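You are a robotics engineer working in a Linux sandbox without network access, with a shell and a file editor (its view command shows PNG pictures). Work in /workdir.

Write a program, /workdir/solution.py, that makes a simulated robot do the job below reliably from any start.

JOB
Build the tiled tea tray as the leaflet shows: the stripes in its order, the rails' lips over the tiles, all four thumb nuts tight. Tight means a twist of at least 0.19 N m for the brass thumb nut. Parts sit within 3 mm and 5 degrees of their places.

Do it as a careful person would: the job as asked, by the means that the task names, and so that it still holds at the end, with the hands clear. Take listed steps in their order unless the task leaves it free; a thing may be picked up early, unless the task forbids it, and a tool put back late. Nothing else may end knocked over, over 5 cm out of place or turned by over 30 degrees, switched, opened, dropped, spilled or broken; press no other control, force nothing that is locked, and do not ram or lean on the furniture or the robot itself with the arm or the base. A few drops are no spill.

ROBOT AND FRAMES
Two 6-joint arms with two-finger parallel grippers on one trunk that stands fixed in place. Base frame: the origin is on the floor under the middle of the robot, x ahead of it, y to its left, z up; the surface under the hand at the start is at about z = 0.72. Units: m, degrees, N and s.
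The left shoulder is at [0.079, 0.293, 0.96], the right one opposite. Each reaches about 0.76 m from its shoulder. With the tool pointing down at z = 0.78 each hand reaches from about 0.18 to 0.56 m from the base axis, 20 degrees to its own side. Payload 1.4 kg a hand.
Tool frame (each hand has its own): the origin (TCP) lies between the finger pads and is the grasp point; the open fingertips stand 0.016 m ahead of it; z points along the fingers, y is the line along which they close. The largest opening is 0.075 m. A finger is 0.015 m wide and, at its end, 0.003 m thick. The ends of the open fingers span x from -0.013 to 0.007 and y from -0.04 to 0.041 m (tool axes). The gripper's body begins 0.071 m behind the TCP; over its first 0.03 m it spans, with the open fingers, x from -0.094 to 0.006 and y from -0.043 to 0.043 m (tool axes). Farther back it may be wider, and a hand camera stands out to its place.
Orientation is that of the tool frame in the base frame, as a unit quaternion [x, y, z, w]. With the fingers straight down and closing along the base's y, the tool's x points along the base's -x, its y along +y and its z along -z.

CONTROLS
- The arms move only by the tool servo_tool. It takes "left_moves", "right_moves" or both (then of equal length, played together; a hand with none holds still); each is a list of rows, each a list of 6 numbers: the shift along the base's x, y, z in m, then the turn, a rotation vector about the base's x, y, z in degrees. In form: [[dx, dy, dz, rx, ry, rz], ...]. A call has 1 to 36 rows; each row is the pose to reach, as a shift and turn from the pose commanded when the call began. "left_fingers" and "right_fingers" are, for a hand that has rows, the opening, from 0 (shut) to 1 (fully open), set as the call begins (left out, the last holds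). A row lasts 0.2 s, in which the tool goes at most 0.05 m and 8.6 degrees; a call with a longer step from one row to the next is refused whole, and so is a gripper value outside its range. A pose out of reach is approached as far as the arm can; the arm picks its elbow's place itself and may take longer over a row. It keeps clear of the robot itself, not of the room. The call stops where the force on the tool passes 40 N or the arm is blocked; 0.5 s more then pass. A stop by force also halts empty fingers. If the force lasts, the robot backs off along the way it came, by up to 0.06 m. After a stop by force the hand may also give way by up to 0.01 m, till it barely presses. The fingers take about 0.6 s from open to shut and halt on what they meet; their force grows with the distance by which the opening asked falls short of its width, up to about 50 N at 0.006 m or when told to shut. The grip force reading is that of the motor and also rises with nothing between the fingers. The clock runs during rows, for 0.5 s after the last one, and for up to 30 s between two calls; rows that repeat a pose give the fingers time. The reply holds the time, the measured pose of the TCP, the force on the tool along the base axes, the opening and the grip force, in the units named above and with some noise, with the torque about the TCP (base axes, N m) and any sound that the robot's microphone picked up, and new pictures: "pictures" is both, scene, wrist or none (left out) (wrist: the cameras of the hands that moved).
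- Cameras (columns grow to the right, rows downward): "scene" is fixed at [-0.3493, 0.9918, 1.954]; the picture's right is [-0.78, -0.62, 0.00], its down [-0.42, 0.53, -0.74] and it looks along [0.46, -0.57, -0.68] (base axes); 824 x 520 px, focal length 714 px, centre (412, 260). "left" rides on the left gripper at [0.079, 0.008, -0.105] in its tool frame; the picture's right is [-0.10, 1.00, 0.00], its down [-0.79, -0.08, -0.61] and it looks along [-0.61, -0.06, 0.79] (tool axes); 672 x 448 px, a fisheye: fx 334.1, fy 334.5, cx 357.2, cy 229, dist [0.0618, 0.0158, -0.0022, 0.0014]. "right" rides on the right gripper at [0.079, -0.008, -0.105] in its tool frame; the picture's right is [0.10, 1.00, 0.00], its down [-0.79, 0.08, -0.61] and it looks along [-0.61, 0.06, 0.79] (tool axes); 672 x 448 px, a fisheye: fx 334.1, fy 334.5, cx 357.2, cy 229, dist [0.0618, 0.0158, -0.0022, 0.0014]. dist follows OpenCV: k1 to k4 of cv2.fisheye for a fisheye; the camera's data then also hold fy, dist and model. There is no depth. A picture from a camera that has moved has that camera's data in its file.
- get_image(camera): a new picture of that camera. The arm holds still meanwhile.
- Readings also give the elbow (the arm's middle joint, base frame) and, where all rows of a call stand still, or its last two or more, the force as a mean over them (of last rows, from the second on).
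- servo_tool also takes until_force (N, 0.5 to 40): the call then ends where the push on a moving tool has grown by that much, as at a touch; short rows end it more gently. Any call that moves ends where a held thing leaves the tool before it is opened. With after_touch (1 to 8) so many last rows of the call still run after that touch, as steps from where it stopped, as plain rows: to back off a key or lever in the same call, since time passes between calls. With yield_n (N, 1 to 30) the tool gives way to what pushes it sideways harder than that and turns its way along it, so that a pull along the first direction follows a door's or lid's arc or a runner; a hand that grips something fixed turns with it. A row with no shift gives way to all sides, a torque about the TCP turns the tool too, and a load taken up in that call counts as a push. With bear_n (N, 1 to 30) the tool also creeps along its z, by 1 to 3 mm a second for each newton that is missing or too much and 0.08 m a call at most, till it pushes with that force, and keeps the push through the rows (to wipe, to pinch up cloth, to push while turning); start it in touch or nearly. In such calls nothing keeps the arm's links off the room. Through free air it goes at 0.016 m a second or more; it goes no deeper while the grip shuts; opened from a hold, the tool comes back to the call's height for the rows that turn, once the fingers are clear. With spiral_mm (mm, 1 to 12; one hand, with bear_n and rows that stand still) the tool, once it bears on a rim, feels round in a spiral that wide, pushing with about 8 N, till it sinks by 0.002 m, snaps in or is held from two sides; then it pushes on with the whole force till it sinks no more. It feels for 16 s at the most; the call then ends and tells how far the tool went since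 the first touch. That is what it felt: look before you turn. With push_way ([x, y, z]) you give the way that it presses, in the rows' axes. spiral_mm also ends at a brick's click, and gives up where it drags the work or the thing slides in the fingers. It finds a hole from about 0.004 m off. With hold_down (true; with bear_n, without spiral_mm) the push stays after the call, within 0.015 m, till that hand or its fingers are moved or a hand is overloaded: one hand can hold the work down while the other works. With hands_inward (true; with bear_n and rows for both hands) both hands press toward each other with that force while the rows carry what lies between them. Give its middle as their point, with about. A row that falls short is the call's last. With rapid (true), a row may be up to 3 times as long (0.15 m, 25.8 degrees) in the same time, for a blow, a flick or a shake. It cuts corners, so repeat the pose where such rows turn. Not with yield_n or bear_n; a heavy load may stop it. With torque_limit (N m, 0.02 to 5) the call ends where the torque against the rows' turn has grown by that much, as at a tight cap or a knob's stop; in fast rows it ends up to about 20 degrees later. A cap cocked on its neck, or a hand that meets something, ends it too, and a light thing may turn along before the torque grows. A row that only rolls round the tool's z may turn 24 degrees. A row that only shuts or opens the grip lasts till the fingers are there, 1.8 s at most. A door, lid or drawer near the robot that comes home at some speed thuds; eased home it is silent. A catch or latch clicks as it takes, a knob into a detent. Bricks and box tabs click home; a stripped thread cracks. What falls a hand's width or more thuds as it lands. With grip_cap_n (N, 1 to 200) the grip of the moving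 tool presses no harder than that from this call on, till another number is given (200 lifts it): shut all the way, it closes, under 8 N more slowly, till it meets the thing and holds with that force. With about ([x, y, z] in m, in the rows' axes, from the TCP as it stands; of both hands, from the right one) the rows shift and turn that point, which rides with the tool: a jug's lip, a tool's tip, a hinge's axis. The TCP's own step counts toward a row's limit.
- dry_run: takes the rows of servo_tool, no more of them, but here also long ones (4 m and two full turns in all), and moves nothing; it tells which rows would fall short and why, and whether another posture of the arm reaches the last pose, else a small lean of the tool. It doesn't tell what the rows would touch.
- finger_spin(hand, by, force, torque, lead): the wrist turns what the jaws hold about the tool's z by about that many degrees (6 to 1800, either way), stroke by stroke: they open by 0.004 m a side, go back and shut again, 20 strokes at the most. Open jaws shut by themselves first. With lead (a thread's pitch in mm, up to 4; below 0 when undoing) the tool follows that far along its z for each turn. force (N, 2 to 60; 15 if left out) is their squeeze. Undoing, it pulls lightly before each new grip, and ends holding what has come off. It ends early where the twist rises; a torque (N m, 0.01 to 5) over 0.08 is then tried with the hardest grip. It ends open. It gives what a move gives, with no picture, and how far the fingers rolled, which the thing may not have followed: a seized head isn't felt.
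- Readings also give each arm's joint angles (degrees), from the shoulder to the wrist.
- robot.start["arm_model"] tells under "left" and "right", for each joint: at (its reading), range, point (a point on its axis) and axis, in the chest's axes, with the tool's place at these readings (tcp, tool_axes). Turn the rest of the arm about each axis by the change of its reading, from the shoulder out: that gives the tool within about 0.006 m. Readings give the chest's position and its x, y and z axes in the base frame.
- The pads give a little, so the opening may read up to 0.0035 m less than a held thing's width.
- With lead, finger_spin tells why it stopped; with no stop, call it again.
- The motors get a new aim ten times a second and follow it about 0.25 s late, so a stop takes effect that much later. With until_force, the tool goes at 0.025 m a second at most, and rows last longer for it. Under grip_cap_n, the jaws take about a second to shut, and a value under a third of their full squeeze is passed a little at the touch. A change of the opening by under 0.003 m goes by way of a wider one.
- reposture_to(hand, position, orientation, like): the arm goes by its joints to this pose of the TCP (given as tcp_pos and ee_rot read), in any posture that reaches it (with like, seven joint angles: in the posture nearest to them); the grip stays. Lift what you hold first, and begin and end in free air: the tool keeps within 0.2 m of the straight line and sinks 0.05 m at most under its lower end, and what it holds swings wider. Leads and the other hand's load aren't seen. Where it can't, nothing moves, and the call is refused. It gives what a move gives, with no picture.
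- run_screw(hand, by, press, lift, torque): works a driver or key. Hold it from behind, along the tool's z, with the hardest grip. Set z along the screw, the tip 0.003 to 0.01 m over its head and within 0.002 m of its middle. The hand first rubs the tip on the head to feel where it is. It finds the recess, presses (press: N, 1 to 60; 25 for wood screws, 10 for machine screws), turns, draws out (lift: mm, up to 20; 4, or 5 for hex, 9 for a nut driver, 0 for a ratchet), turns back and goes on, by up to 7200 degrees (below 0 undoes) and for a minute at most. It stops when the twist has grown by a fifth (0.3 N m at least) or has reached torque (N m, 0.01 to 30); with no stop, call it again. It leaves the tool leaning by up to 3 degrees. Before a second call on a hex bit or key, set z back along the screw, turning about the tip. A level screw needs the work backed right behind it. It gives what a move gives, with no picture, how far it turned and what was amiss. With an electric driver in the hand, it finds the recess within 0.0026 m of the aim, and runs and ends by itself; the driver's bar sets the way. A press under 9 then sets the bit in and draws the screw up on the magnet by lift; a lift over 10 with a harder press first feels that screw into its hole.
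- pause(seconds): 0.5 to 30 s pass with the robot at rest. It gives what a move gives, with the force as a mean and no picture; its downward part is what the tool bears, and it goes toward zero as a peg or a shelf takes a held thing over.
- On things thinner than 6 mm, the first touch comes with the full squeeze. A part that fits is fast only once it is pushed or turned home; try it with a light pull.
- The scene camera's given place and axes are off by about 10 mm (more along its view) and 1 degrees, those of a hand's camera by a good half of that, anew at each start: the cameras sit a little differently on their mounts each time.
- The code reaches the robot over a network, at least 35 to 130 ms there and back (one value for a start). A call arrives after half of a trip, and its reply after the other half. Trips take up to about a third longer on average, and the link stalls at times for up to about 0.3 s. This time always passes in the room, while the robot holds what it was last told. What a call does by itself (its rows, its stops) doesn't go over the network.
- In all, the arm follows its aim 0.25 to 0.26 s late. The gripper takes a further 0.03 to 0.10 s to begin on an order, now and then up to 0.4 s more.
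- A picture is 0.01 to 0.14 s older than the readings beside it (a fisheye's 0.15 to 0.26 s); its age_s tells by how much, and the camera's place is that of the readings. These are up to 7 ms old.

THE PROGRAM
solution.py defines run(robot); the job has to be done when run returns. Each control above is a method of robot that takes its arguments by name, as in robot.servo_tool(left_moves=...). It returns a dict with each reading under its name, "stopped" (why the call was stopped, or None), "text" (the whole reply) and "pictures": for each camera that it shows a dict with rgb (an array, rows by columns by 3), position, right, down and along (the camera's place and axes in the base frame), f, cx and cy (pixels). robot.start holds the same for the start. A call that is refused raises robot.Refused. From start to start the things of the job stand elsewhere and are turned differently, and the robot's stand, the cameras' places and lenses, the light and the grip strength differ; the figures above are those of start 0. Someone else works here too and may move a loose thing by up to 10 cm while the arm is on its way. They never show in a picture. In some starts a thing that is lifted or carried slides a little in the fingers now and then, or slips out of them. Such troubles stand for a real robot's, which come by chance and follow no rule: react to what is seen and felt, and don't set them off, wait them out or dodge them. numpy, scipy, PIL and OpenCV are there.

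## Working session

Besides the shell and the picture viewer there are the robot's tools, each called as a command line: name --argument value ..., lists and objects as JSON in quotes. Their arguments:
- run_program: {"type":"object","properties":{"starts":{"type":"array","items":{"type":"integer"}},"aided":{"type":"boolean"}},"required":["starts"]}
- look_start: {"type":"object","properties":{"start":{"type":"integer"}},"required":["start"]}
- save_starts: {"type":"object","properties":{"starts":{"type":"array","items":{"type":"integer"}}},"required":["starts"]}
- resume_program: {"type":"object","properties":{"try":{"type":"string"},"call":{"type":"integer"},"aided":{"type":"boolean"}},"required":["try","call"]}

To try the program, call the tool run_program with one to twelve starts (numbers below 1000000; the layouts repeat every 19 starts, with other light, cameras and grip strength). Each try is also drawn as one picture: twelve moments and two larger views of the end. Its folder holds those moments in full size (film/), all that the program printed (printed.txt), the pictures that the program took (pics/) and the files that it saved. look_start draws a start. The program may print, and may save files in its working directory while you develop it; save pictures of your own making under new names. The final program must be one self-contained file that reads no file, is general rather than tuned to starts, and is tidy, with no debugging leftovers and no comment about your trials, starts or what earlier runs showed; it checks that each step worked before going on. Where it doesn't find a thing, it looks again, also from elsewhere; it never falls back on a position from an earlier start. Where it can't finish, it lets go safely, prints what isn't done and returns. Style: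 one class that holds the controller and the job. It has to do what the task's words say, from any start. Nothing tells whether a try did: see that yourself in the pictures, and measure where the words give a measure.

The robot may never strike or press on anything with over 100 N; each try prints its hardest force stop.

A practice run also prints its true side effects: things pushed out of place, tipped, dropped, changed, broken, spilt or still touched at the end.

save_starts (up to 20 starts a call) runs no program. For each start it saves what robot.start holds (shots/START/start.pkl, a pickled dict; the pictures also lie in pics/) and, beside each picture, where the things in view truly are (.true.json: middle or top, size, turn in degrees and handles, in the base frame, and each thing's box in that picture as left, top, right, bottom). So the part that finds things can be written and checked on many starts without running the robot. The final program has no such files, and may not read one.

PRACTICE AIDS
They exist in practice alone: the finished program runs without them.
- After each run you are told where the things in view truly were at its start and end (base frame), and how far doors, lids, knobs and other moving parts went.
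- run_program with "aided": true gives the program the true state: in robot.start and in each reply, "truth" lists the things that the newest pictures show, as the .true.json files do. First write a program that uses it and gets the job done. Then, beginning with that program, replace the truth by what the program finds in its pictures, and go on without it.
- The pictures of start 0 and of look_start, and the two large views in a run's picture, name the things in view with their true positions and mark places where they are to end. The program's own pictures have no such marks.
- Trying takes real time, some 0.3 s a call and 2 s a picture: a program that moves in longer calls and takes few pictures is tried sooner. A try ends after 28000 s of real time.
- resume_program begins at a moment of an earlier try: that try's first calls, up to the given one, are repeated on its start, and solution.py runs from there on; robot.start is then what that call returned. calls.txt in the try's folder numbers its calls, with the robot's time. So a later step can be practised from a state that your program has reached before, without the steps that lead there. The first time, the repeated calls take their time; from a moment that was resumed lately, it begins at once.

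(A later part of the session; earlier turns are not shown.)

```bash
cd /workdir; cat src/e_search.py
```

```text
# ---------------------------------------------------------------- finding things on the table

PLAN_STEP, CLUTTER_HEIGHT = 0.002, 0.085


def plan_view(views, origin, half, z=TABLE + 0.014, step=PLAN_STEP):
    """The log colours of a level square round the origin's pose, blended from the views."""
    grid = apply(flat_pose(*origin[:2, 3], z, yaw_of(origin)), ground_grid(-np.array(half), half, 0.0, step))
    total, weights = np.zeros(grid.shape, np.float32), np.zeros(grid.shape[:2], np.float32)
    for view in views:
        pixels, sight = project(view, grid), view.pose[:3, 3] - grid
        weight = sample(view.clear, pixels, True) * (sight[..., 2] / (sight * sight).sum(-1)) ** 4
        total += weight[..., None] * log_colour(balanced(view, sample(view.image, pixels)))
        weights += weight
    return Record(colour=total / np.maximum(weights, 1e-9)[..., None], seen=weights > 0, grid=grid)


def turned(plan, image, angle):
    """The image turned so that the direction at that angle runs along its rows; also a function
    from a place in it to the point on the table."""
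    rows, columns = image.shape[:2]
    c, s = np.cos(angle), np.sin(angle)
    size = np.array([abs(c) * rows + abs(s) * columns, abs(s) * rows + abs(c) * columns]).astype(int)
    matrix = np.array([[s, c], [c, -s]])
    matrix = np.c_[matrix, np.array([columns, rows]) / 2 - matrix @ size / 2]
    image = cv2.warpAffine(image, matrix, tuple(size.tolist()), flags=cv2.INTER_LINEAR | cv2.WARP_INVERSE_MAP)
    corner = plan.grid[0, 0]
    axes = np.array([plan.grid[0, 1] - corner, plan.grid[1, 0] - corner])
    return image, lambda row, column: corner + np.stack([column, row, np.ones_like(row)], -1) @ matrix.T @ axes


def peaks_of(score, floor, count):
    rows, columns = np.nonzero((score > floor) & (score >= cv2.dilate(score, np.ones((7, 7)))))
    order = np.argsort(-score[rows, columns])[:count]
    return rows[order], columns[order]


def find_board(views, origin, half):
    """The board's rough pose, its front toward the robot, or None."""
    step = 0.006
    plan = plan_view(views, origin, half, TABLE + FRAME_TOP, step)
    walnut = np.minimum(1.5 * walnut_in(plan.colour), 1) * plan.seen
    wood = likeness(plan.colour, (0, 0, 0), (0.6, 0.06, 0.12)) * plan.seen
    best, pose = 0.4, None
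    for angle in np.arange(0, np.pi, 4 * DEG):
        image, place = turned(plan, np.dstack([walnut, 0.3 * wood - walnut]).astype(np.float32), angle)
        inner, outer = cv2.blur(image, (55, 31)), cv2.blur(image[..., 1], (63, 39))
        score = inner[..., 0] + (outer * 63 * 39 - inner[..., 1] * 55 * 31) / (63 * 39 - 55 * 31)
        if score.max() > best:
            best, middle = score.max(), place(*np.unravel_index(score.argmax(), score.shape))
            pose = flat_pose(*middle[:2], TABLE, angle + yaw_of(origin))
    if pose is not None and pose[:2, 1] @ pose[:2, 3] < 0:
        pose = pose @ about(2, np.pi)
    return pose


def block(kind, pose, boxes):
    return Record(kind=kind, pose=pose, boxes=np.array(boxes))


def find_mats(plan):
    """The green mats, as things with a pose and a box."""
    green = (likeness(plan.colour, COLOURS['mat'], (0.6, 0.07, 0.12)) > 0.3).astype(np.uint8) * plan.seen
    green = cv2.morphologyEx(green, cv2.MORPH_OPEN, np.ones((2, 2)))
    count, labels = cv2.connectedComponents(cv2.dilate(green, np.ones((19, 19))))
    mats = []
    for label in range(1, count):
        points = plan.grid[(labels == label) & (green > 0)][:, :2]
        if len(points) * PLAN_STEP ** 2 > 0.01:
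            middle, size, angle = cv2.minAreaRect(points.astype(np.float32))
            mats.append(block('mat', flat_pose(*middle, TABLE, angle * DEG),
                              [box(size[0] / 2 - MM, size[1] / 2 - MM, 0, MAT_HEIGHT)]))
    return mats


def find_clutter(plan, board, things):
    """Whatever else stands beside or behind the kit, as rows of boxes."""
    bare = likeness(cv2.blur(plan.colour, (3, 3)), (-0.1, 0, -0.03), (0.9, 0.05, 0.055)) > 0.25
    local = apply(inverse(board.pose), plan.grid)
    other = ~bare & plan.seen & (local[..., 1] > -0.07)
    other &= (ground_height(plan.grid.reshape(-1, 3), things, 0.006) == TABLE).reshape(other.shape)
    other = (cv2.blur(other.astype(np.float32), (7, 7)) > 0.5).astype(np.uint8)
    other = cv2.morphologyEx(other, cv2.MORPH_OPEN, np.ones((19, 19)), borderValue=0)
    count, labels = cv2.connectedComponents(other)
    clutter = []
    for label in range(1, count):
        u, v = local[labels == label][:, :2].T
        bands = np.floor((v - v.min()) / 0.01)
        if len(u) * PLAN_STEP ** 2 > 0.004:
            clutter.append(block('clutter', board.pose, [
                [(u[bands == k].min(), v[bands == k].min(), 0), (u[bands == k].max(), v[bands == k].max(), CLUTTER_HEIGHT)]
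                for k in np.unique(bands)]))
    return clutter


def find_strips(plan, shapes):
    """Guesses at where strips of each (length, width) lie, as rows of score, x, y, yaw and colour.
    A strip needs a step of colour along both sides and at both ends."""
    scale = np.float32([1, 4, 2.5])
    image = plan.colour * scale
    heading = np.arctan2(*(plan.grid[1, 0] - plan.grid[0, 0])[1::-1])
    guesses = {shape: [np.zeros((0, 7))] for shape in shapes}
    for angle in np.arange(0, np.pi, 3 * DEG) if shapes else ():
        colour, place = turned(plan, image, angle)
        streaks, bands = cv2.blur(colour, (31, 1))[:, ::2], cv2.blur(colour, (2, 5))[:, ::2]
        sides = ((np.roll(streaks, 1, 0) - np.roll(streaks, -1, 0)) ** 2) @ np.ones(3, np.float32)
        ends = ((np.roll(bands, 1, 1) - np.roll(bands, -1, 1)) ** 2) @ np.ones(3, np.float32)
        sides, ends = (np.log(0.05 + g / (g + 0.008)) for g in (sides, cv2.dilate(ends, np.ones((1, 2)))))
        for length, width in shapes:
            end, piece = round(length / 4 / PLAN_STEP), round((length / 2 - 0.035) / 2 / PLAN_STEP)
            low, high = int(width / 2 / PLAN_STEP), round(width / PLAN_STEP) - int(width / 2 / PLAN_STEP)
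            loose = (sides + cv2.dilate(sides, np.ones((3, 1)))) / 2
            pair = np.roll(loose, low, 0) + np.roll(loose, -high, 0)
            score = pair + sum(np.roll(term, way * shift, 1)
                               for term, shift in ((pair, piece), (ends, end)) for way in (-1, 1))
            rows, columns = peaks_of(score, -6.5, 60)
            spots = np.clip(columns[:, None] + np.linspace(-piece, piece, 5).astype(int), 0, score.shape[1] - 1)
            inside = np.median(streaks[rows[:, None], spots], 1) / scale
            guesses[length, width].append(np.c_[score[rows, columns], place(rows, 2 * columns)[:, :2],
                                                np.full(len(rows), heading + angle), inside])
    return {shape: np.vstack(rows) for shape, rows in guesses.items()}


def find_beige(plan):
    """Rows of x, y and yaw, best first, where a strip of a wide tile's size is yellower and brighter than
    all round it.  Little else tells a beige tile from the table's wood."""
    glow = np.clip(0.05 + 0.3 * plan.colour[..., 0] - plan.colour[..., 2], 0, 0.2) * plan.seen
    glow *= likeness(plan.colour, COLOURS['beige'], (0.9, 0.1, 1))
    heading, guesses = np.arctan2(*(plan.grid[1, 0] - plan.grid[0, 0])[1::-1]), []
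    for angle in np.arange(0, np.pi, 3 * DEG):
        image, place = turned(plan, glow.astype(np.float32), angle)
        sides, ends = cv2.blur(image, (65, 3)), cv2.blur(image, (5, 13))
        around = np.array([np.roll(band, way * shift, axis)
                           for band, shift, axis in ((sides, 11, 0), (ends, 40, 1)) for way in (-1, 1)])
        score = cv2.blur(image, (69, 15)) - (around.max(0) + around.mean(0)) / 2
        rows, columns = peaks_of(score, 0.01, 8)
        guesses.append(np.c_[score[rows, columns], place(rows, columns)[:, :2], np.full(len(rows), heading + angle)])
    guesses = np.vstack(guesses)
    return guesses[np.argsort(-guesses[:, 0]), 1:]


def find_discs(plan):
    """Places, best first, where a brass patch of a nut's size lies."""
    brass = likeness(plan.colour, COLOURS['brass'], (0.9, 0.3, 0.45)) * np.clip(-plan.colour[..., 2] / 0.4, 0, 1)
    brass = (brass * plan.seen).astype(np.float32)
    score = cv2.GaussianBlur(brass, (0, 0), 3) - cv2.GaussianBlur(brass, (0, 0), 9)
    return plan.grid[peaks_of(score, 0.12, 30)][:, :2]


def ground_height(points, things, margin=0.0):
    """The height of what lies under each point; the things count as wider by the margin."""
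    heights = np.full(len(points), TABLE)
    if not len(points):
        return heights
    middle = points[:, :2].mean(0)
    radius = norm(points[:, :2] - middle).max() + 2 * margin
    for thing in things:
        if norm(thing.pose[:2, 3] - middle) > radius + norm(np.abs(thing.boxes).max((0, 1))):
            continue
        local = apply(inverse(thing.pose), points)
        for low, high in thing.boxes:
            over = ((local[:, :2] > low[:2] - margin) & (local[:, :2] < high[:2] + margin)).all(1)
            if over.any():
                local[:, 2] = high[2] if thing.pose[2, 2] > 0 else low[2]
                heights = np.where(over, np.maximum(heights, apply(thing.pose, local)[:, 2]), heights)
    return heights


def resting_pose(part, x, y, yaw, things, margin=0.0, rolls=False):
    """How the part lies there: on the two places that carry it, on both sides of its middle.
    If it rolls, it also leans sideways as far as that lowers it."""
    pose = flat_pose(x, y, TABLE, yaw)
    if part.kind == 'nut':
        return flat_pose(x, y, ground_height(pose[None, :3, 3], things, margin)[0], yaw)
    along = np.linspace(-0.49, 0.49, 40) * part.size[0]
    across = (np.linspace(-0.46, 0.46, 9) if rolls else np.array([-0.3, 0.3])) * part.size[1]
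    spots = np.stack(np.broadcast_arrays(along, across[:, None], 0.0), -1).reshape(-1, 3)
    ground, poses = ground_height(apply(pose, spots), things, margin).reshape(len(across), 40), []
    for roll in np.arange(-36, 37, 4) * DEG if rolls else (0,):
        heights = (ground - across[:, None] * np.tan(roll)).max(0)
        slopes = (heights[20:] - heights[:20, None]) / (along[20:] - along[:20, None])
        middles = heights[20:] - slopes * along[20:]
        pair = np.unravel_index(middles.argmax(), middles.shape)
        poses.append(flat_pose(x, y, middles[pair], yaw) @ about(1, -np.arctan(slopes[pair])) @ about(0, roll))
    return min(poses, key=lambda pose: pose[2, 3])


def settle_part(part, things):
    """Takes the scatter out of a part's height and tilt, if it lies level on the things."""
    rest = resting_pose(part, *part.pose[:2, 3], yaw_of(part.pose), things, -0.002)
    step = difference(rest, part.pose)
    if rest[2, 2] > 0.9999 and abs(step[2]) < 0.003 and norm(step[3:]) < max(3 * DEG, 0.003 / part.size[0]):
        part.pose = rest


def part_freedom(part):
    """How a part may differ from its pose; one that lies level stays so."""
    if part.kind == 'nut' and part.place is not None:
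        return freedom_of(0.3, 0.3, 1.5, 0, 0, 0)
    play, tilted = part.play, part.pose[2, 2] < 1 - 1e-9
    turn = 0 if part.kind == 'nut' else 0.06 * play / part.size[0]
    return freedom_of(play, play, 0.5 * tilted, 0.6 * tilted, 0.3 * tilted, turn, axes=part.pose)


def colours_at(view, spots, parts):
    """Log colours of those spots that the view shows and the parts do not hide."""
    pixels = project(view, spots)
    shown = (sample(view.clear, pixels, True) > 0) & ~hidden(spots, view.pose[:3, 3], parts)
    return log_colour(balanced(view, sample(view.image, pixels)))[shown]


def top_colours(views, part, others):
    """Log colours of the part's top, one row for each spot and view."""
    spots = ground_grid(-0.4 * part.size, 0.41 * part.size, part.size[2], 0.006)[:, :3].reshape(-1, 3)
    return np.vstack([np.zeros((0, 3))] + [colours_at(view, apply(part.pose, spots), [part, *others]) for view in views])


def yellower(views, part):
    """By how much the part's top is yellower than the bare wood round it, if there is any."""
    ring, steps = ground_grid(-part.size / 2 - 0.016, part.size / 2 + 0.017, 0.0, 0.003).reshape(-1, 3), []
    ring = ring[(np.abs(ring[:, :2]) > part.size[:2] / 2 + 0.005).any(1)]
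    for view in views:
        top, around = top_colours([view], part, []), colours_at(view, apply(part.pose, ring), [part])
        wood = around[likeness(around, (-0.05, 0, 0), (0.25, 0.05, 0.09)) > 0.3]
        if len(top) > 20 and len(wood) > 20:
            steps.append(np.median(wood[:, 2]) - np.median(top[:, 2]))
    return np.mean(steps or [np.inf])


def colour_name(colours, names):
    """The name that fits the colours best.  Glare only adds blue, so the yellower spots count."""
    if not len(colours):
        return None
    typical = np.r_[np.median(colours[:, :2], 0), np.percentile(colours[:, 2], 25)]
    return max(names, key=lambda name: likeness(typical, COLOURS[name], (0.6, 0.09, 0.14)))


def clearness(views, part, others):
    """From 0 to 1: how clearly the part shows in the views where it is thought to lie."""
    groups = support(views, part, others)
    if 0 not in groups or groups[0][1] < 8:
        return 0.0
    if part.kind == 'nut':
        return groups[0][0]
    ends = [share for group, (share, count) in groups.items() if group > 0 and count >= 3]
    return float(np.sqrt(groups[0][0] * np.mean(ends or [0.3])))


def shift_to_edges(views, part, others, freedom, reach, pivot=None):
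    edges = [edge for edge in (measure(view, part, others, reach) for view in views) if edge]
    if edges:
        pivot = part.pose[:3, 3] if pivot is None else pivot
        part.pose = nudged(part.pose, search_step(edges, pivot, freedom, reach), pivot)


def brass_window(view, centre):
    """Lines of sight round a point, each with its vote from -1 to 1 for brass."""
    sight, steps = unit(centre - view.pose[:3, 3]), np.arange(-0.021, 0.0211, 0.0014)
    right = unit(np.cross(view.pose[:3, 1], sight))
    offsets = (steps[:, None, None] * np.cross(sight, right) + steps[:, None] * right).reshape(-1, 3)
    pixels = project(view, centre + offsets)
    colour = log_colour(balanced(view, sample(view.image, pixels)))
    votes = np.clip((-colour[:, 2] - colour[:, 1] / 2 - 0.5) / 0.15, -1, 1)
    votes *= sample(view.clear, pixels, True) * (colour[:, 0] > -2.3) * (colour[:, 0] < 0.4)
    return Record(centre=centre, offsets=np.float32(offsets), votes=votes,
                  rays=np.float32(unit(centre + offsets - view.pose[:3, 3])))


def meets_nut(window, middles, axes, margin=0.0):
    """For each nut, given by the middle of its rim and its axis: which of the window's lines meet it."""
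    points, rays, middles, axes = window.offsets, window.rays, np.float32(middles - window.centre), np.float32(axes)
    height, climb = axes @ points.T - (axes * middles).sum(1)[:, None], axes @ rays.T + 1e-7
    a, b = 1.000001 - climb ** 2, (points * rays).sum(1) - middles @ rays.T - height * climb
    c = (points ** 2).sum(1) - 2 * middles @ points.T + (middles ** 2).sum(1)[:, None] - height ** 2
    met = False
    for radius, low, high in ((NUT_RADIUS, -NUT_RIM / 2, NUT_RIM / 2), (NUT_BOSS, -NUT_MIDDLE, 0)):
        ends = (low - margin - height) / climb, (high + margin - height) / climb
        nearest = np.clip(-b / a, np.minimum(*ends), np.maximum(*ends))
        met = met | (c + nearest * (2 * b + a * nearest) < (radius + margin) ** 2)
    return met


def nut_depth(upness):
    """How far a nut reaches below the middle of its rim, by the upward part of its axis."""
    slant = np.sqrt(np.maximum(1 - upness ** 2, 0))
    return np.maximum(NUT_RADIUS * slant + NUT_RIM / 2 * np.abs(upness), NUT_BOSS * slant + NUT_MIDDLE * upness)


def covers_brass(windows, nut):
    """Up to 1: how well the nut's shape lies on the brass in the windows."""
    middle, axis, fits = apply(nut.pose, [NUT_MIDDLE * UP]), nut.pose[None, :3, 2], []
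    for window in windows:
        core, body, hull = (meets_nut(window, middle, axis, margin)[0] for margin in (-0.003, 0, 0.003))
        fits.append((window.votes[body & ~core].sum() - window.votes[hull & ~body].sum()) / max((hull & ~core).sum(), 1))
    return np.mean(fits)


def nut_merit(views, windows, nut, others):
    """From 0 to 1: how well the nut's rim and hole lie on edges, and its shape on the brass."""
    groups = support(views, nut, others)
    rim, hole = (groups.get(group, groups.get(0, (0, 0)))[0] for group in (0, 1))
    return (0.15 + 0.55 * rim + 0.3 * hole) * np.clip(covers_brass(windows, nut) + 0.15, 0, 1.05)


def leaning_poses(windows, ground):
    """Poses in which a nut that leans any way on that ground best covers the brass."""
    poses = []
    for heading in np.arange(5) * 72 * DEG:
        def nuts(guesses):
            tilts = 55 * DEG * about(2, heading)[:2, 0] + 22 * DEG * guesses[:, 2:]
            axes = np.c_[unit(tilts) * np.sin(norm(tilts))[:, None], np.cos(norm(tilts))]
            return np.c_[windows[0].centre[:2] + 0.003 * guesses[:, :2], ground + nut_depth(axes[:, 2])], axes

        def score(guesses, _):
            votes = np.mean([meets_nut(window, *nuts(guesses)) @ window.votes for window in windows], 0)
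            return votes - 1.5 * (guesses ** 2).sum(1)

        (middle,), (axis,) = nuts(best_guess(score, 4, 60)[None])
        poses.append(rigid(middle - NUT_MIDDLE * axis, unit(np.cross(UP, axis)) * np.arccos(axis[2])))
    return poses


def leans(part):
    return part.kind == 'nut' and part.pose[2, 2] < np.cos(6 * DEG)


def fit_nut(views, nut, under, others, spread, reach):
    """Fits a loose nut and returns its merit.  It may stand upright or upside down, lean on an edge or
    lie on its rim.  One view can't tell these apart: there it lies as it did, or is plainly upright."""
    def fit(pose, spread):
        nut.pose, tilt = pose, 5 * (abs(pose[2, 2]) < 1 - 1e-9)
        if spread:
            shift_to_edges(views, nut, others, freedom_of(spread, spread, 0.4, 0, 0, 0), reach)
        freedom = freedom_of(1.5, 1.5, 0.6, tilt, tilt, 0, axes=nut.pose)
        polish(views, [nut], [movable(nut, freedom, apply(nut.pose, NUT_MIDDLE * UP))], others, (1.7, 1.2))
        return nut_merit(views, windows, nut, others), nut.pose

    x, y, _ = middle = apply(nut.pose, NUT_MIDDLE * UP)
    windows, before = [brass_window(view, middle) for view in views], nut.pose
    if not any((window.votes > 0).sum() > 60 for window in windows):
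        return 0.0
    around = ground_height(middle + ground_grid((-0.012, -0.012), (0.013, 0.013), 0.0, 0.004).reshape(-1, 3), under)
    grounds = sorted(set(np.round(np.sort(around)[[6, 24, 42]], 3)))
    tries = [fit(flat_pose(x, y, ground, 0), spread) for ground in grounds]
    if len(views) == 1:
        tries = [fit(before, spread)] + [(merit, pose) for merit, pose in tries if merit > 0.7]
    elif max(merit for merit, _ in tries) < 0.75:
        for ground in grounds:
            odd = [fit(rigid((x, y, ground + NUT_HEIGHT), (np.pi, 0, 0)), spread)]
            odd += [fit(pose, 0) for pose in leaning_poses(windows[:3], ground)]
            tries += [(merit - 0.05, pose) for merit, pose in odd if pose[2, 2] < np.cos(15 * DEG)]
        dbg('   nut', sorted(((round(float(m), 2), round(np.arccos(np.clip(p[2, 2], -1, 1)) / DEG), round(p[2, 3] / MM)) for m, p in tries), reverse=True)[:5])  #dbg
    merit, nut.pose = max(tries, key=lambda attempt: attempt[0])
    return max(merit, 0.8 * covers_brass(windows, nut) * (leans(nut) or len(views) > 1))


def fit_loose(views, part, under, others, spread=4.0, reach=9):
    """Fits a part that lies about where its pose says, on those things.  Returns how clearly it shows."""
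    def fit(pose, spread):
        part.pose, turn = pose, 0.07 * spread / part.size[0]
        shift_to_edges(views, part, others, freedom_of(spread, spread * 0.7, 0.4, 0, 0, turn, axes=pose), reach)
        shift_to_edges(views, part, others, freedom_of(2 * spread, 0, 0, 0, 0, 0, axes=part.pose), 2 * reach)
        freedom = freedom_of(2, 2, 0.5, 1.5 + 4 * (abs(pose[2, 1]) > 0.1), 0.4, 1, axes=part.pose)
        polish(views, [part], [movable(part, freedom)], others, (1.5, 1.1))
        return clearness(views, part, others), part.pose

    if part.kind == 'nut':
        return fit_nut(views, part, under, others, spread, reach)
    tries = [fit(part.pose, spread)]
    if part.place is None:
        if part.sided:
            tries.append(fit(part.pose @ flat_pose(0, 0.005 * (part.kind == 'rail'), 0, np.pi), spread / 2))
        found, tried = part.pose, [part.pose]
        for margin, rolls in itertools.product((0.005, -0.005, 0.0), (False, True)):
            pose = resting_pose(part, *found[:2, 3], yaw_of(found), under, margin, rolls)
            if all(np.abs(pose - other)[2] @ (*part.size[:2] / 2, 0, 1) > 0.0012 for other in tried):
                tried.append(pose)
                merit, pose = fit(pose, spread / 2)
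                tries.append((merit - 0.05 * rolls, pose))
    merit, part.pose = max(tries, key=lambda attempt: attempt[0])
    return merit


def best_views(views, point, count=4):
    """The views that show the point best."""
    def merit(view):
        around = point + np.array([(0.04, 0, 0), (-0.04, 0, 0), (0, 0.04, 0), (0, -0.04, 0), (0, 0, 0)])
        sight = view.pose[:3, 3] - point
        return sample(view.clear, project(view, around), True).mean() ** 2 * sight[2] / (sight @ sight)

    return [view for view in sorted(views, key=merit, reverse=True)[:count] if merit(view) > 0]


def overlap(part, other):
    """The share of the part's middle line that lies within the other part."""
    line = np.linspace(-0.45, 0.45, 15)[:, None] * (part.size[0], 0, 0) + (0, 0, part.size[2] / 2)
    local = apply(inverse(other.pose) @ part.pose, line) - (0, 0, other.size[2] / 2)
    return (np.abs(local) < other.size / 2 + (0, 0.002, 0.001)).all(1).mean()


def distinct(places, count):
    """The first so many of the rows (x, y, yaw) that are not much like an earlier one."""
    chosen = []
    while len(places) and len(chosen) < count:
        chosen.append(places[0])
        step = places - places[0]
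        places = places[(norm(step[:, :2]) > 0.015) | (np.abs(wrap(step[:, 2], np.pi)) > 12 * DEG)]
    return chosen


def guess_places(plan, wanted, known, tipped=False):
    """For each wanted (kind, colour), the likeliest places apart from the known parts, as parts that lie there."""
    names = [name for name in sorted(set(wanted), key=KIT.index) if not tipped or name[0] in ('tile', 'bar')]
    sizes = {name: tuple(make_part(*name, tipped=tipped).size[:2]) for name in names}
    strips = find_strips(plan, {size for name, size in sizes.items() if name[0] != 'nut'})
    loose, guesses = [part for part in known if part.kind != 'board' and part.place is None], []
    for name, size in sizes.items():
        if name[0] == 'nut':
            lists = [np.array([(x, y, 0) for x, y in find_discs(plan)]).reshape(-1, 3)]
        else:
            spread = (0.6, 0.25, 0.5) if name[0] == 'bar' else (0.6, 0.08, 0.17)
            like = likeness(strips[size][:, 4:], COLOURS[name[1] or 'walnut'], spread)
            order = np.argsort(-strips[size][:, 0] - np.log(like + 1e-9))
            lists = [strips[size][order[like[order] > 0.1], 1:4]]
            lists += [find_beige(plan)] if name[1] == 'beige' and not tipped else []
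        for places in lists:
            count = 4 if tipped else 5 + 2 * wanted.count(name) + 6 * (len(sizes) < 3)
            for rank, (x, y, yaw) in enumerate(distinct(places[ground_height(places * (1, 1, 0), loose) == TABLE], count)):
                guesses.append((rank, make_part(*name, flat_pose(x, y, TABLE, yaw), tipped)))
    return [part for _, part in sorted(guesses, key=lambda guess: guess[0])]


def fit_guess(views, part, known, mats):
    """The part of that shape that lies about there, with the colour that it shows, or None.
    One that seems to lie on known things must show edges other than theirs; that one, or a
    tipped one, stays doubtful unless two views show it."""
    views = best_views(views, np.r_[part.pose[:2, 3], TABLE + 0.01])
    part.pose = part.pose @ rigid((0, -0.0025 * (part.kind == 'rail'), 0))
    part.merit = fit_loose(views, part, mats + known, known)
    if part.merit < 0.4 or part.kind == 'nut':
        return part if part.merit >= 0.4 else None
    own = [colour for colour in WIDTHS if WIDTHS[colour] == WIDTHS.get(part.colour)] or ['walnut']
    colour = colour_name(top_colours(views, part, known), own + ['mat', 'walnut', 'beige'])
    if colour not in own or colour == 'beige' and part.pose[2, 3] < TABLE + 0.003 and yellower(views, part) < 0.015:
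        return None
    in_pocket = part.kind == 'tile' and not part.tipped and part.pose[2, 3] < TABLE + FLOOR + 0.002
    below = [thing for thing in known if thing.kind != 'board' or not in_pocket]
    on_top = ground_height(part.pose[None, :3, 3], below, 0.004)[0] > TABLE
    if on_top and clearness([apart_from_edges(view, known) for view in views], part, known) < 0.35:
        return None
    found = make_part(part.kind, colour if part.kind == 'tile' else None, part.pose, part.tipped)
    odd = (on_top or part.tipped) and sum(clearness([view], part, known) > 0.35 for view in views) < 2
    found.merit = min(part.merit, 0.47) if odd else part.merit
    return found


def doubtful(part):
    return not part.sure and part.merit < (0.57 if part.colour == 'beige' or part.tipped else 0.48)


def find_parts(views, guesses, wanted, known, mats):
    """Finds as many as it can of the wanted (kind, colour) pairs, apart from the known parts."""
    found = []
    for guess in guesses:
        name, sure = (guess.kind, guess.colour), [part for part in found if part.merit > 0.62]
        guess.pose = resting_pose(guess, *guess.pose[:2, 3], yaw_of(guess.pose), mats + known)
        if (sum((part.kind, part.colour) == name for part in sure) < wanted.count(name) + (guess.kind == 'bar')
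                and all(overlap(guess, part) < 0.3 or part.size[0] < guess.size[0] for part in sure)):
            found += filter(None, [fit_guess(views, guess, known, mats)])
    chosen, wanted = [], list(wanted)
    for part in sorted(found, key=lambda part: -part.merit - 0.5 * (part.kind == 'rail')):
        if (part.kind, part.colour) in wanted and all(overlap(part, other) < 0.3 for other in chosen + known):
            wanted.remove((part.kind, part.colour))
            chosen.append(part)
    return chosen


def align_views(views, board, parts):
    """Fits the views and the parts to one another.  Returns each view's information matrix."""
    freedom = freedom_of(5, 5, 5, 1, 1, 1)
    free = [movable(view, freedom) for view in views]
    for view in views:
        edges = [edge for edge in (measure(view, part, [], 9) for part in (board, *parts)) if edge]
        if edges:
            pivot = np.vstack([edge.points for edge in edges]).mean(0)
            view.pose = nudged(view.pose, -search_step(edges, pivot, freedom_of(3, 3, 2, 0.4, 0.4, 0.4), 9), pivot)
    free += [movable(part, freedom_of(4, 4, 0.4, 0.5, 0.3, 1.5, axes=part.pose)) for part in parts]
    information, scale = polish(views, [board, *parts], free, widths=(3, 2, 1.3)), np.linalg.inv(freedom)
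    return [scale.T @ information[k:k + 6, k:k + 6] @ scale for k in range(0, 6 * len(views), 6)]


def find_moved(views, board, load):
    """The motion of a board that has been moved with its load, or None."""
    shape, origin, best = tuple(board.size[:2]), board.pose, (0.45, None)
    guesses = find_strips(plan_view(views, origin, (0.3, 0.24), TABLE + FRAME_TOP), [shape])[shape]
    for _, x, y, yaw in guesses[np.argsort(-guesses[:, 0])[:12], :4]:
        motion = flat_pose(x, y, TABLE, yaw_of(origin) + wrap(yaw - yaw_of(origin), np.pi)) @ inverse(origin)
        view = Record(**dict(vars(views[0]), pose=inverse(motion) @ views[0].pose))
        share = register(view, load, load, freedom_of(6, 6, 1, 0.2, 0.2, 2), origin[:3, 3], 14) or 0.0
        if share > best[0]:
            moved = views[0].pose @ inverse(view.pose) @ origin
            best = share, flat_pose(*moved[:2, 3], TABLE, yaw_of(moved)) @ inverse(origin)
    return best[1]


def seated_freedom(part):
    return freedom_of(1.5, 1, 1, 1 if part.kind == 'tile' else 0.3, 0.14 / part.size[0], 0.5, axes=part.pose)


def fit_seated(views, part, others):
    """Fits a part that should lie flat but may ride on something with a side or an end.
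    Returns how clearly it shows."""
    start, tries = part.pose, []
    lifts = [(0, 0, 0)] + [(0, way, 0.004) for way in (-1, 1)] + [(1, way, 0.009) for way in (-1, 1) if part.kind == 'tile']
    for axis, way, lift in lifts:
        low = -way * part.size[axis] / 2 * np.eye(3)[axis]
        turn = np.cross(-unit(low), UP) * np.arcsin(lift / part.size[axis])
        part.pose = start @ nudged(np.eye(4), np.r_[0, 0, 0, turn], low)
        shift_to_edges(views, part, others, seated_freedom(part) * (1.5 if lift else 0.7), 9)
        polish(views, [part], [movable(part, seated_freedom(part))], others, (1.5, 1.1))
        tries.append((clearness(views, part, others) - 0.03 * (lift > 0), part.pose))
        if tries[0][0] > 0.7:
            break
    merit, part.pose = max(tries, key=lambda attempt: attempt[0])
    return merit


def highest_side(part):
    """The middle of that lower edge of the part which lies highest."""
    middles = apply(part.pose, np.array([(1, 0, 0), (-1, 0, 0), (0, 1, 0), (0, -1, 0)]) * part.size / 2)
    return middles[middles[:, 2].argmax()]
```

```bash
cd /workdir; cat src/z_dev.py w/x12.py build.py; ls -la runs/020_start141 runs/020_start141/st | head -50; du -sh runs cache; df -h /workdir
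```

```text
# ---- development harness
import pickle as _pk, time as _tm, os as _os, traceback as _tb
np.set_printoptions(suppress=True, precision=1, linewidth=200)
_S = Record(calls=0, t=0.0, log=None, live=False, truth=None, wall=_tm.time())
RESUME = None
MAIN = None


def _fmt(a):
    if isinstance(a, (float, np.floating)): return '%.2f' % a
    if isinstance(a, np.ndarray) and a.dtype.kind == 'f': return '[' + ' '.join('%.1f' % v for v in a.ravel()) + ']'
    return str(a)


def dbg(*a):
    line = '%4d %6.1f ' % (_S.calls, _S.t) + ' '.join(_fmt(x) for x in a)
    if _S.live: _S.log.write(line + '\n'); _S.log.flush()
    elif _S.log: print(line)


def mmdeg(step): return np.asarray(step) / np.repeat([MM, DEG], 3)
def name_of(p): return (p.kind + '-' + p.colour if getattr(p, 'colour', None) else p.kind) + '-TIPPED' * p.tipped
def where(p): return np.r_[p[:3, 3] * 1000, yaw_of(p) / DEG]


def dbg_servo(self, arm, reply):
    dbg('   .', arm.side[0], where(arm.read @ DOWN), 'lag', mmdeg(difference(arm.read, arm.command)), 'F', arm.force, 'Mz %.2f' % reply[arm.side + '_moment'][2], 'G %.0f' % reply[arm.side + '_finger_force'], 'gap %.1f' % (arm.gap * 1000),
        reply['stopped'] or '', 'OOR' if 'out of reach' in reply['text'] else '', 'PIC' if reply.get('pictures') else '',
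        [l for l in reply['text'].split('\n') if 'sound' in l.lower() or 'hear' in l.lower()] or '')


def dbg_plan(part, plan):
    g = plan.grip @ DOWN
    dbg('PLAN', name_of(part), where(part.pose), plan.arm.side, 'cost', plan.cost, 'off', plan.grip[0, 3] / MM, 'rot', cv2.Rodrigues(g[:3, :3])[0].ravel() / DEG,
        'spot', None if plan.spot is None else where(plan.spot))


def _carry_on(self, indices):
    for index in indices:
        name, *step = self.steps()[index]
        dbg('STEP', index, name); dbg_save(self, 'step%d' % index)
        m = self.persist(*step)
        if m: raise m
TrayBuilder.carry_on = _carry_on


def dbg_look(self, arm, view, old, focus, near, share, firm):
    tool = self.tool(arm); raw = true_tool(arm.foot, arm.errors, arm.read)
    msg = ['firm' if firm else 'look', mmdeg(difference(tool, old)), 'fix', mmdeg(difference(tool, raw)), 'share', share]
    if focus: msg += ['focus', focus.merit, where(focus.pose), 'tilt', np.arccos(min(focus.pose[2, 2], 1)) / DEG]
    if arm.held:
        g = inverse(arm.grip)
        msg += ['held', arm.held.merit, g[:3, 3] / MM, cv2.Rodrigues((g @ about(2, np.pi * (g[0, 0] > 0)) @ DOWN)[:3, :3])[0].ravel() / DEG]
    dbg(*msg)
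    if _S.live:
        with open('looks.pkl', 'ab') as f:
            _pk.dump((_S.calls, arm.side, view.pose, arm.wood, tool, arm.gap, [(t.kind, t.colour, t.pose, t.tipped) for t in self.things()]), f)


def dbg_fit(m): dbg('fit rms', len(m), np.sqrt((mmdeg(m) ** 2).mean(0)) * 10, '(x0.1)')


def dbg_save(self, name, *extra):
    if _S.live:
        _os.makedirs('st', exist_ok=True)
        state = {k: v for k, v in vars(self).items() if k != 'robot'}
        _pk.dump((_S.calls, state, extra), open('st/%04d_%s.pkl' % (_S.calls, name), 'wb'))


class _Spy:
    def __init__(self, robot):
        self.r, self.start, self.Refused = robot, robot.start, robot.Refused
        self.f = open('replies.pkl', 'wb')
        self.keep('start', {}, robot.start)

    def keep(self, name, k, r):
        slim = dict(r)
        slim['pictures'] = {c: dict(p, rgb=cv2.imencode('.png', np.asarray(p['rgb']), [cv2.IMWRITE_PNG_COMPRESSION, 1])[1]) for c, p in (r.get('pictures') or {}).items()}
        _pk.dump((_S.calls, name, k, slim), self.f); self.f.flush()
        _S.t = r.get('t', _S.t)
        if r.get('truth'): _S.truth = r['truth']

    def __getattr__(self, name):
        def call(**k):
            r = getattr(self.r, name)(**k)
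            _S.calls += 1
            self.keep(name, k, r)
            return r
        return call


def run(robot):
    _S.live, _S.log, _S.wall = True, open('log.txt', 'w'), _tm.time()
    cv2.setNumThreads(1)
    if RESUME:
        _S.calls, state, _ = _pk.load(open(RESUME, 'rb'))
        b = TrayBuilder.__new__(TrayBuilder)
        vars(b).update(state)
        b.robot = _Spy(robot)
    else:
        b = TrayBuilder(_Spy(robot))
    try:
        (MAIN or TrayBuilder.build)(b)
    except Exception:
        dbg(_tb.format_exc()); print(_tb.format_exc()[-600:])
    dbg_save(b, 'end')
    print('calls', _S.calls, 't', _S.t, 'wall', round(_tm.time() - _S.wall), 'cpu', round(_tm.process_time()))
_keep, _persist = _Spy.keep, TrayBuilder.persist
_S.begun = 0
def _capped(self, name, k, r):
    _keep(self, name, k, r)
    if _S.t > 2400 or _S.t - _S.begun > 700: raise SystemError('time cap')
def _timed(self, *a):
    _S.begun = _S.t
    return _persist(self, *a)
_Spy.keep, TrayBuilder.persist = _capped, _timed
import sys,glob,re
final='--final' in sys.argv
s=''.join(open(f).read() for f in sorted(glob.glob('/workdir/src/[a-y]_*.py')))
if final:
    s=''.join(l for l in s.splitlines(True) if not l.rstrip().endswith('#dbg'))
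    assert 'dbg' not in s
else:
    s+=open('/workdir/src/z_dev.py').read()
    for a in sys.argv[1:]:
        if a.endswith('.py'): s+='\n'+open(a).read()
        else: s+='\n'+a+'\n'
compile(s,'solution.py','exec')
open('/workdir/solution.py','w').write(s); print(len(s.splitlines()),'lines')
runs/020_start141:
total 3424
drwxr-xr-x   3 agent agent    4096 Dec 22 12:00 .
drwxr-xr-x 118 agent agent    4096 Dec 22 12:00 ..
-rw-r--r--   1 agent agent   16066 Jan  1  1970 calls.txt
-rw-r--r--   1 agent agent 1394256 Jan  1  1970 film.png
-rw-r--r--   1 agent agent  179248 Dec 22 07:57 log.txt
-rw-r--r--   1 agent agent 1741079 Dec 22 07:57 looks.pkl
-rw-r--r--   1 agent agent     638 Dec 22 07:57 printed.txt
-rw-r--r--   1 agent agent  148387 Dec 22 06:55 solution.py
drwxr-xr-x   2 agent agent    4096 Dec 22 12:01 st

runs/020_start141/st:
total 109876
drwxr-xr-x 2 agent agent     4096 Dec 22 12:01 .
drwxr-xr-x 3 agent agent     4096 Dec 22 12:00 ..
-rw-r--r-- 1 agent agent     2718 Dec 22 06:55 0000_step0.pkl
-rw-r--r-- 1 agent agent 23569196 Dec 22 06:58 0028_shots.pkl
-rw-r--r-- 1 agent agent   134886 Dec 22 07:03 0028_step1.pkl
-rw-r--r-- 1 agent agent   135433 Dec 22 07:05 0043_step2.pkl
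-rw-r--r-- 1 agent agent   135592 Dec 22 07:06 0056_step3.pkl
-rw-r--r-- 1 agent agent   135751 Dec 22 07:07 0071_step4.pkl
-rw-r--r-- 1 agent agent   135910 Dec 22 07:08 0085_step5.pkl
-rw-r--r-- 1 agent agent   136069 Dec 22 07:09 0103_step6.pkl
-rw-r--r-- 1 agent agent   136228 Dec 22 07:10 0121_step7.pkl
-rw-r--r-- 1 agent agent   136387 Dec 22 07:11 0134_step8.pkl
-rw-r--r-- 1 agent agent   136546 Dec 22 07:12 0148_step9.pkl
-rw-r--r-- 1 agent agent   136705 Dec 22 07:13 0166_step10.pkl
-rw-r--r-- 1 agent agent   136864 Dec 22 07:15 0193_step11.pkl
-rw-r--r-- 1 agent agent   137023 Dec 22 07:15 0206_step12.pkl
-rw-r--r-- 1 agent agent   137182 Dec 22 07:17 0231_step13.pkl
-rw-r--r-- 1 agent agent  4955951 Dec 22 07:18 0235_inspect.pkl
-rw-r--r-- 1 agent agent   137182 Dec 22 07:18 0235_step14.pkl
-rw-r--r-- 1 agent agent  4956436 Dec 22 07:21 0263_inspect.pkl
-rw-r--r-- 1 agent agent   137667 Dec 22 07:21 0263_step15.pkl
-rw-r--r-- 1 agent agent  4956595 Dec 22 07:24 0295_inspect.pkl
-rw-r--r-- 1 agent agent   137826 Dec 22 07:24 0295_step16.pkl
-rw-r--r-- 1 agent agent  4956754 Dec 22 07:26 0325_inspect.pkl
-rw-r--r-- 1 agent agent   137985 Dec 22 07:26 0325_step17.pkl
-rw-r--r-- 1 agent agent  4956913 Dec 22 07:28 0348_inspect.pkl
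-rw-r--r-- 1 agent agent   138144 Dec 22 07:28 0348_step18.pkl
-rw-r--r-- 1 agent agent   138145 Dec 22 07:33 0410_step19.pkl
-rw-r--r-- 1 agent agent  2547770 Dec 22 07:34 0429_scan.pkl
-rw-r--r-- 1 agent agent  2551137 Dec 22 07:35 0434_scan.pkl
-rw-r--r-- 1 agent agent  2551137 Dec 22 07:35 0437_scan.pkl
-rw-r--r-- 1 agent agent  2551137 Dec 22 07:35 0440_scan.pkl
-rw-r--r-- 1 agent agent  2551137 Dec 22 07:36 0443_scan.pkl
-rw-r--r-- 1 agent agent  2551137 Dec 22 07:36 0445_scan.pkl
-rw-r--r-- 1 agent agent  2551137 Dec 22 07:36 0447_scan.pkl
-rw-r--r-- 1 agent agent  2551137 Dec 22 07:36 0450_scan.pkl
7.5G	runs
646M	cache
Filesystem      Size  Used Avail Use% Mounted on
/dev/vda        252G   10G   72G  13% /
```

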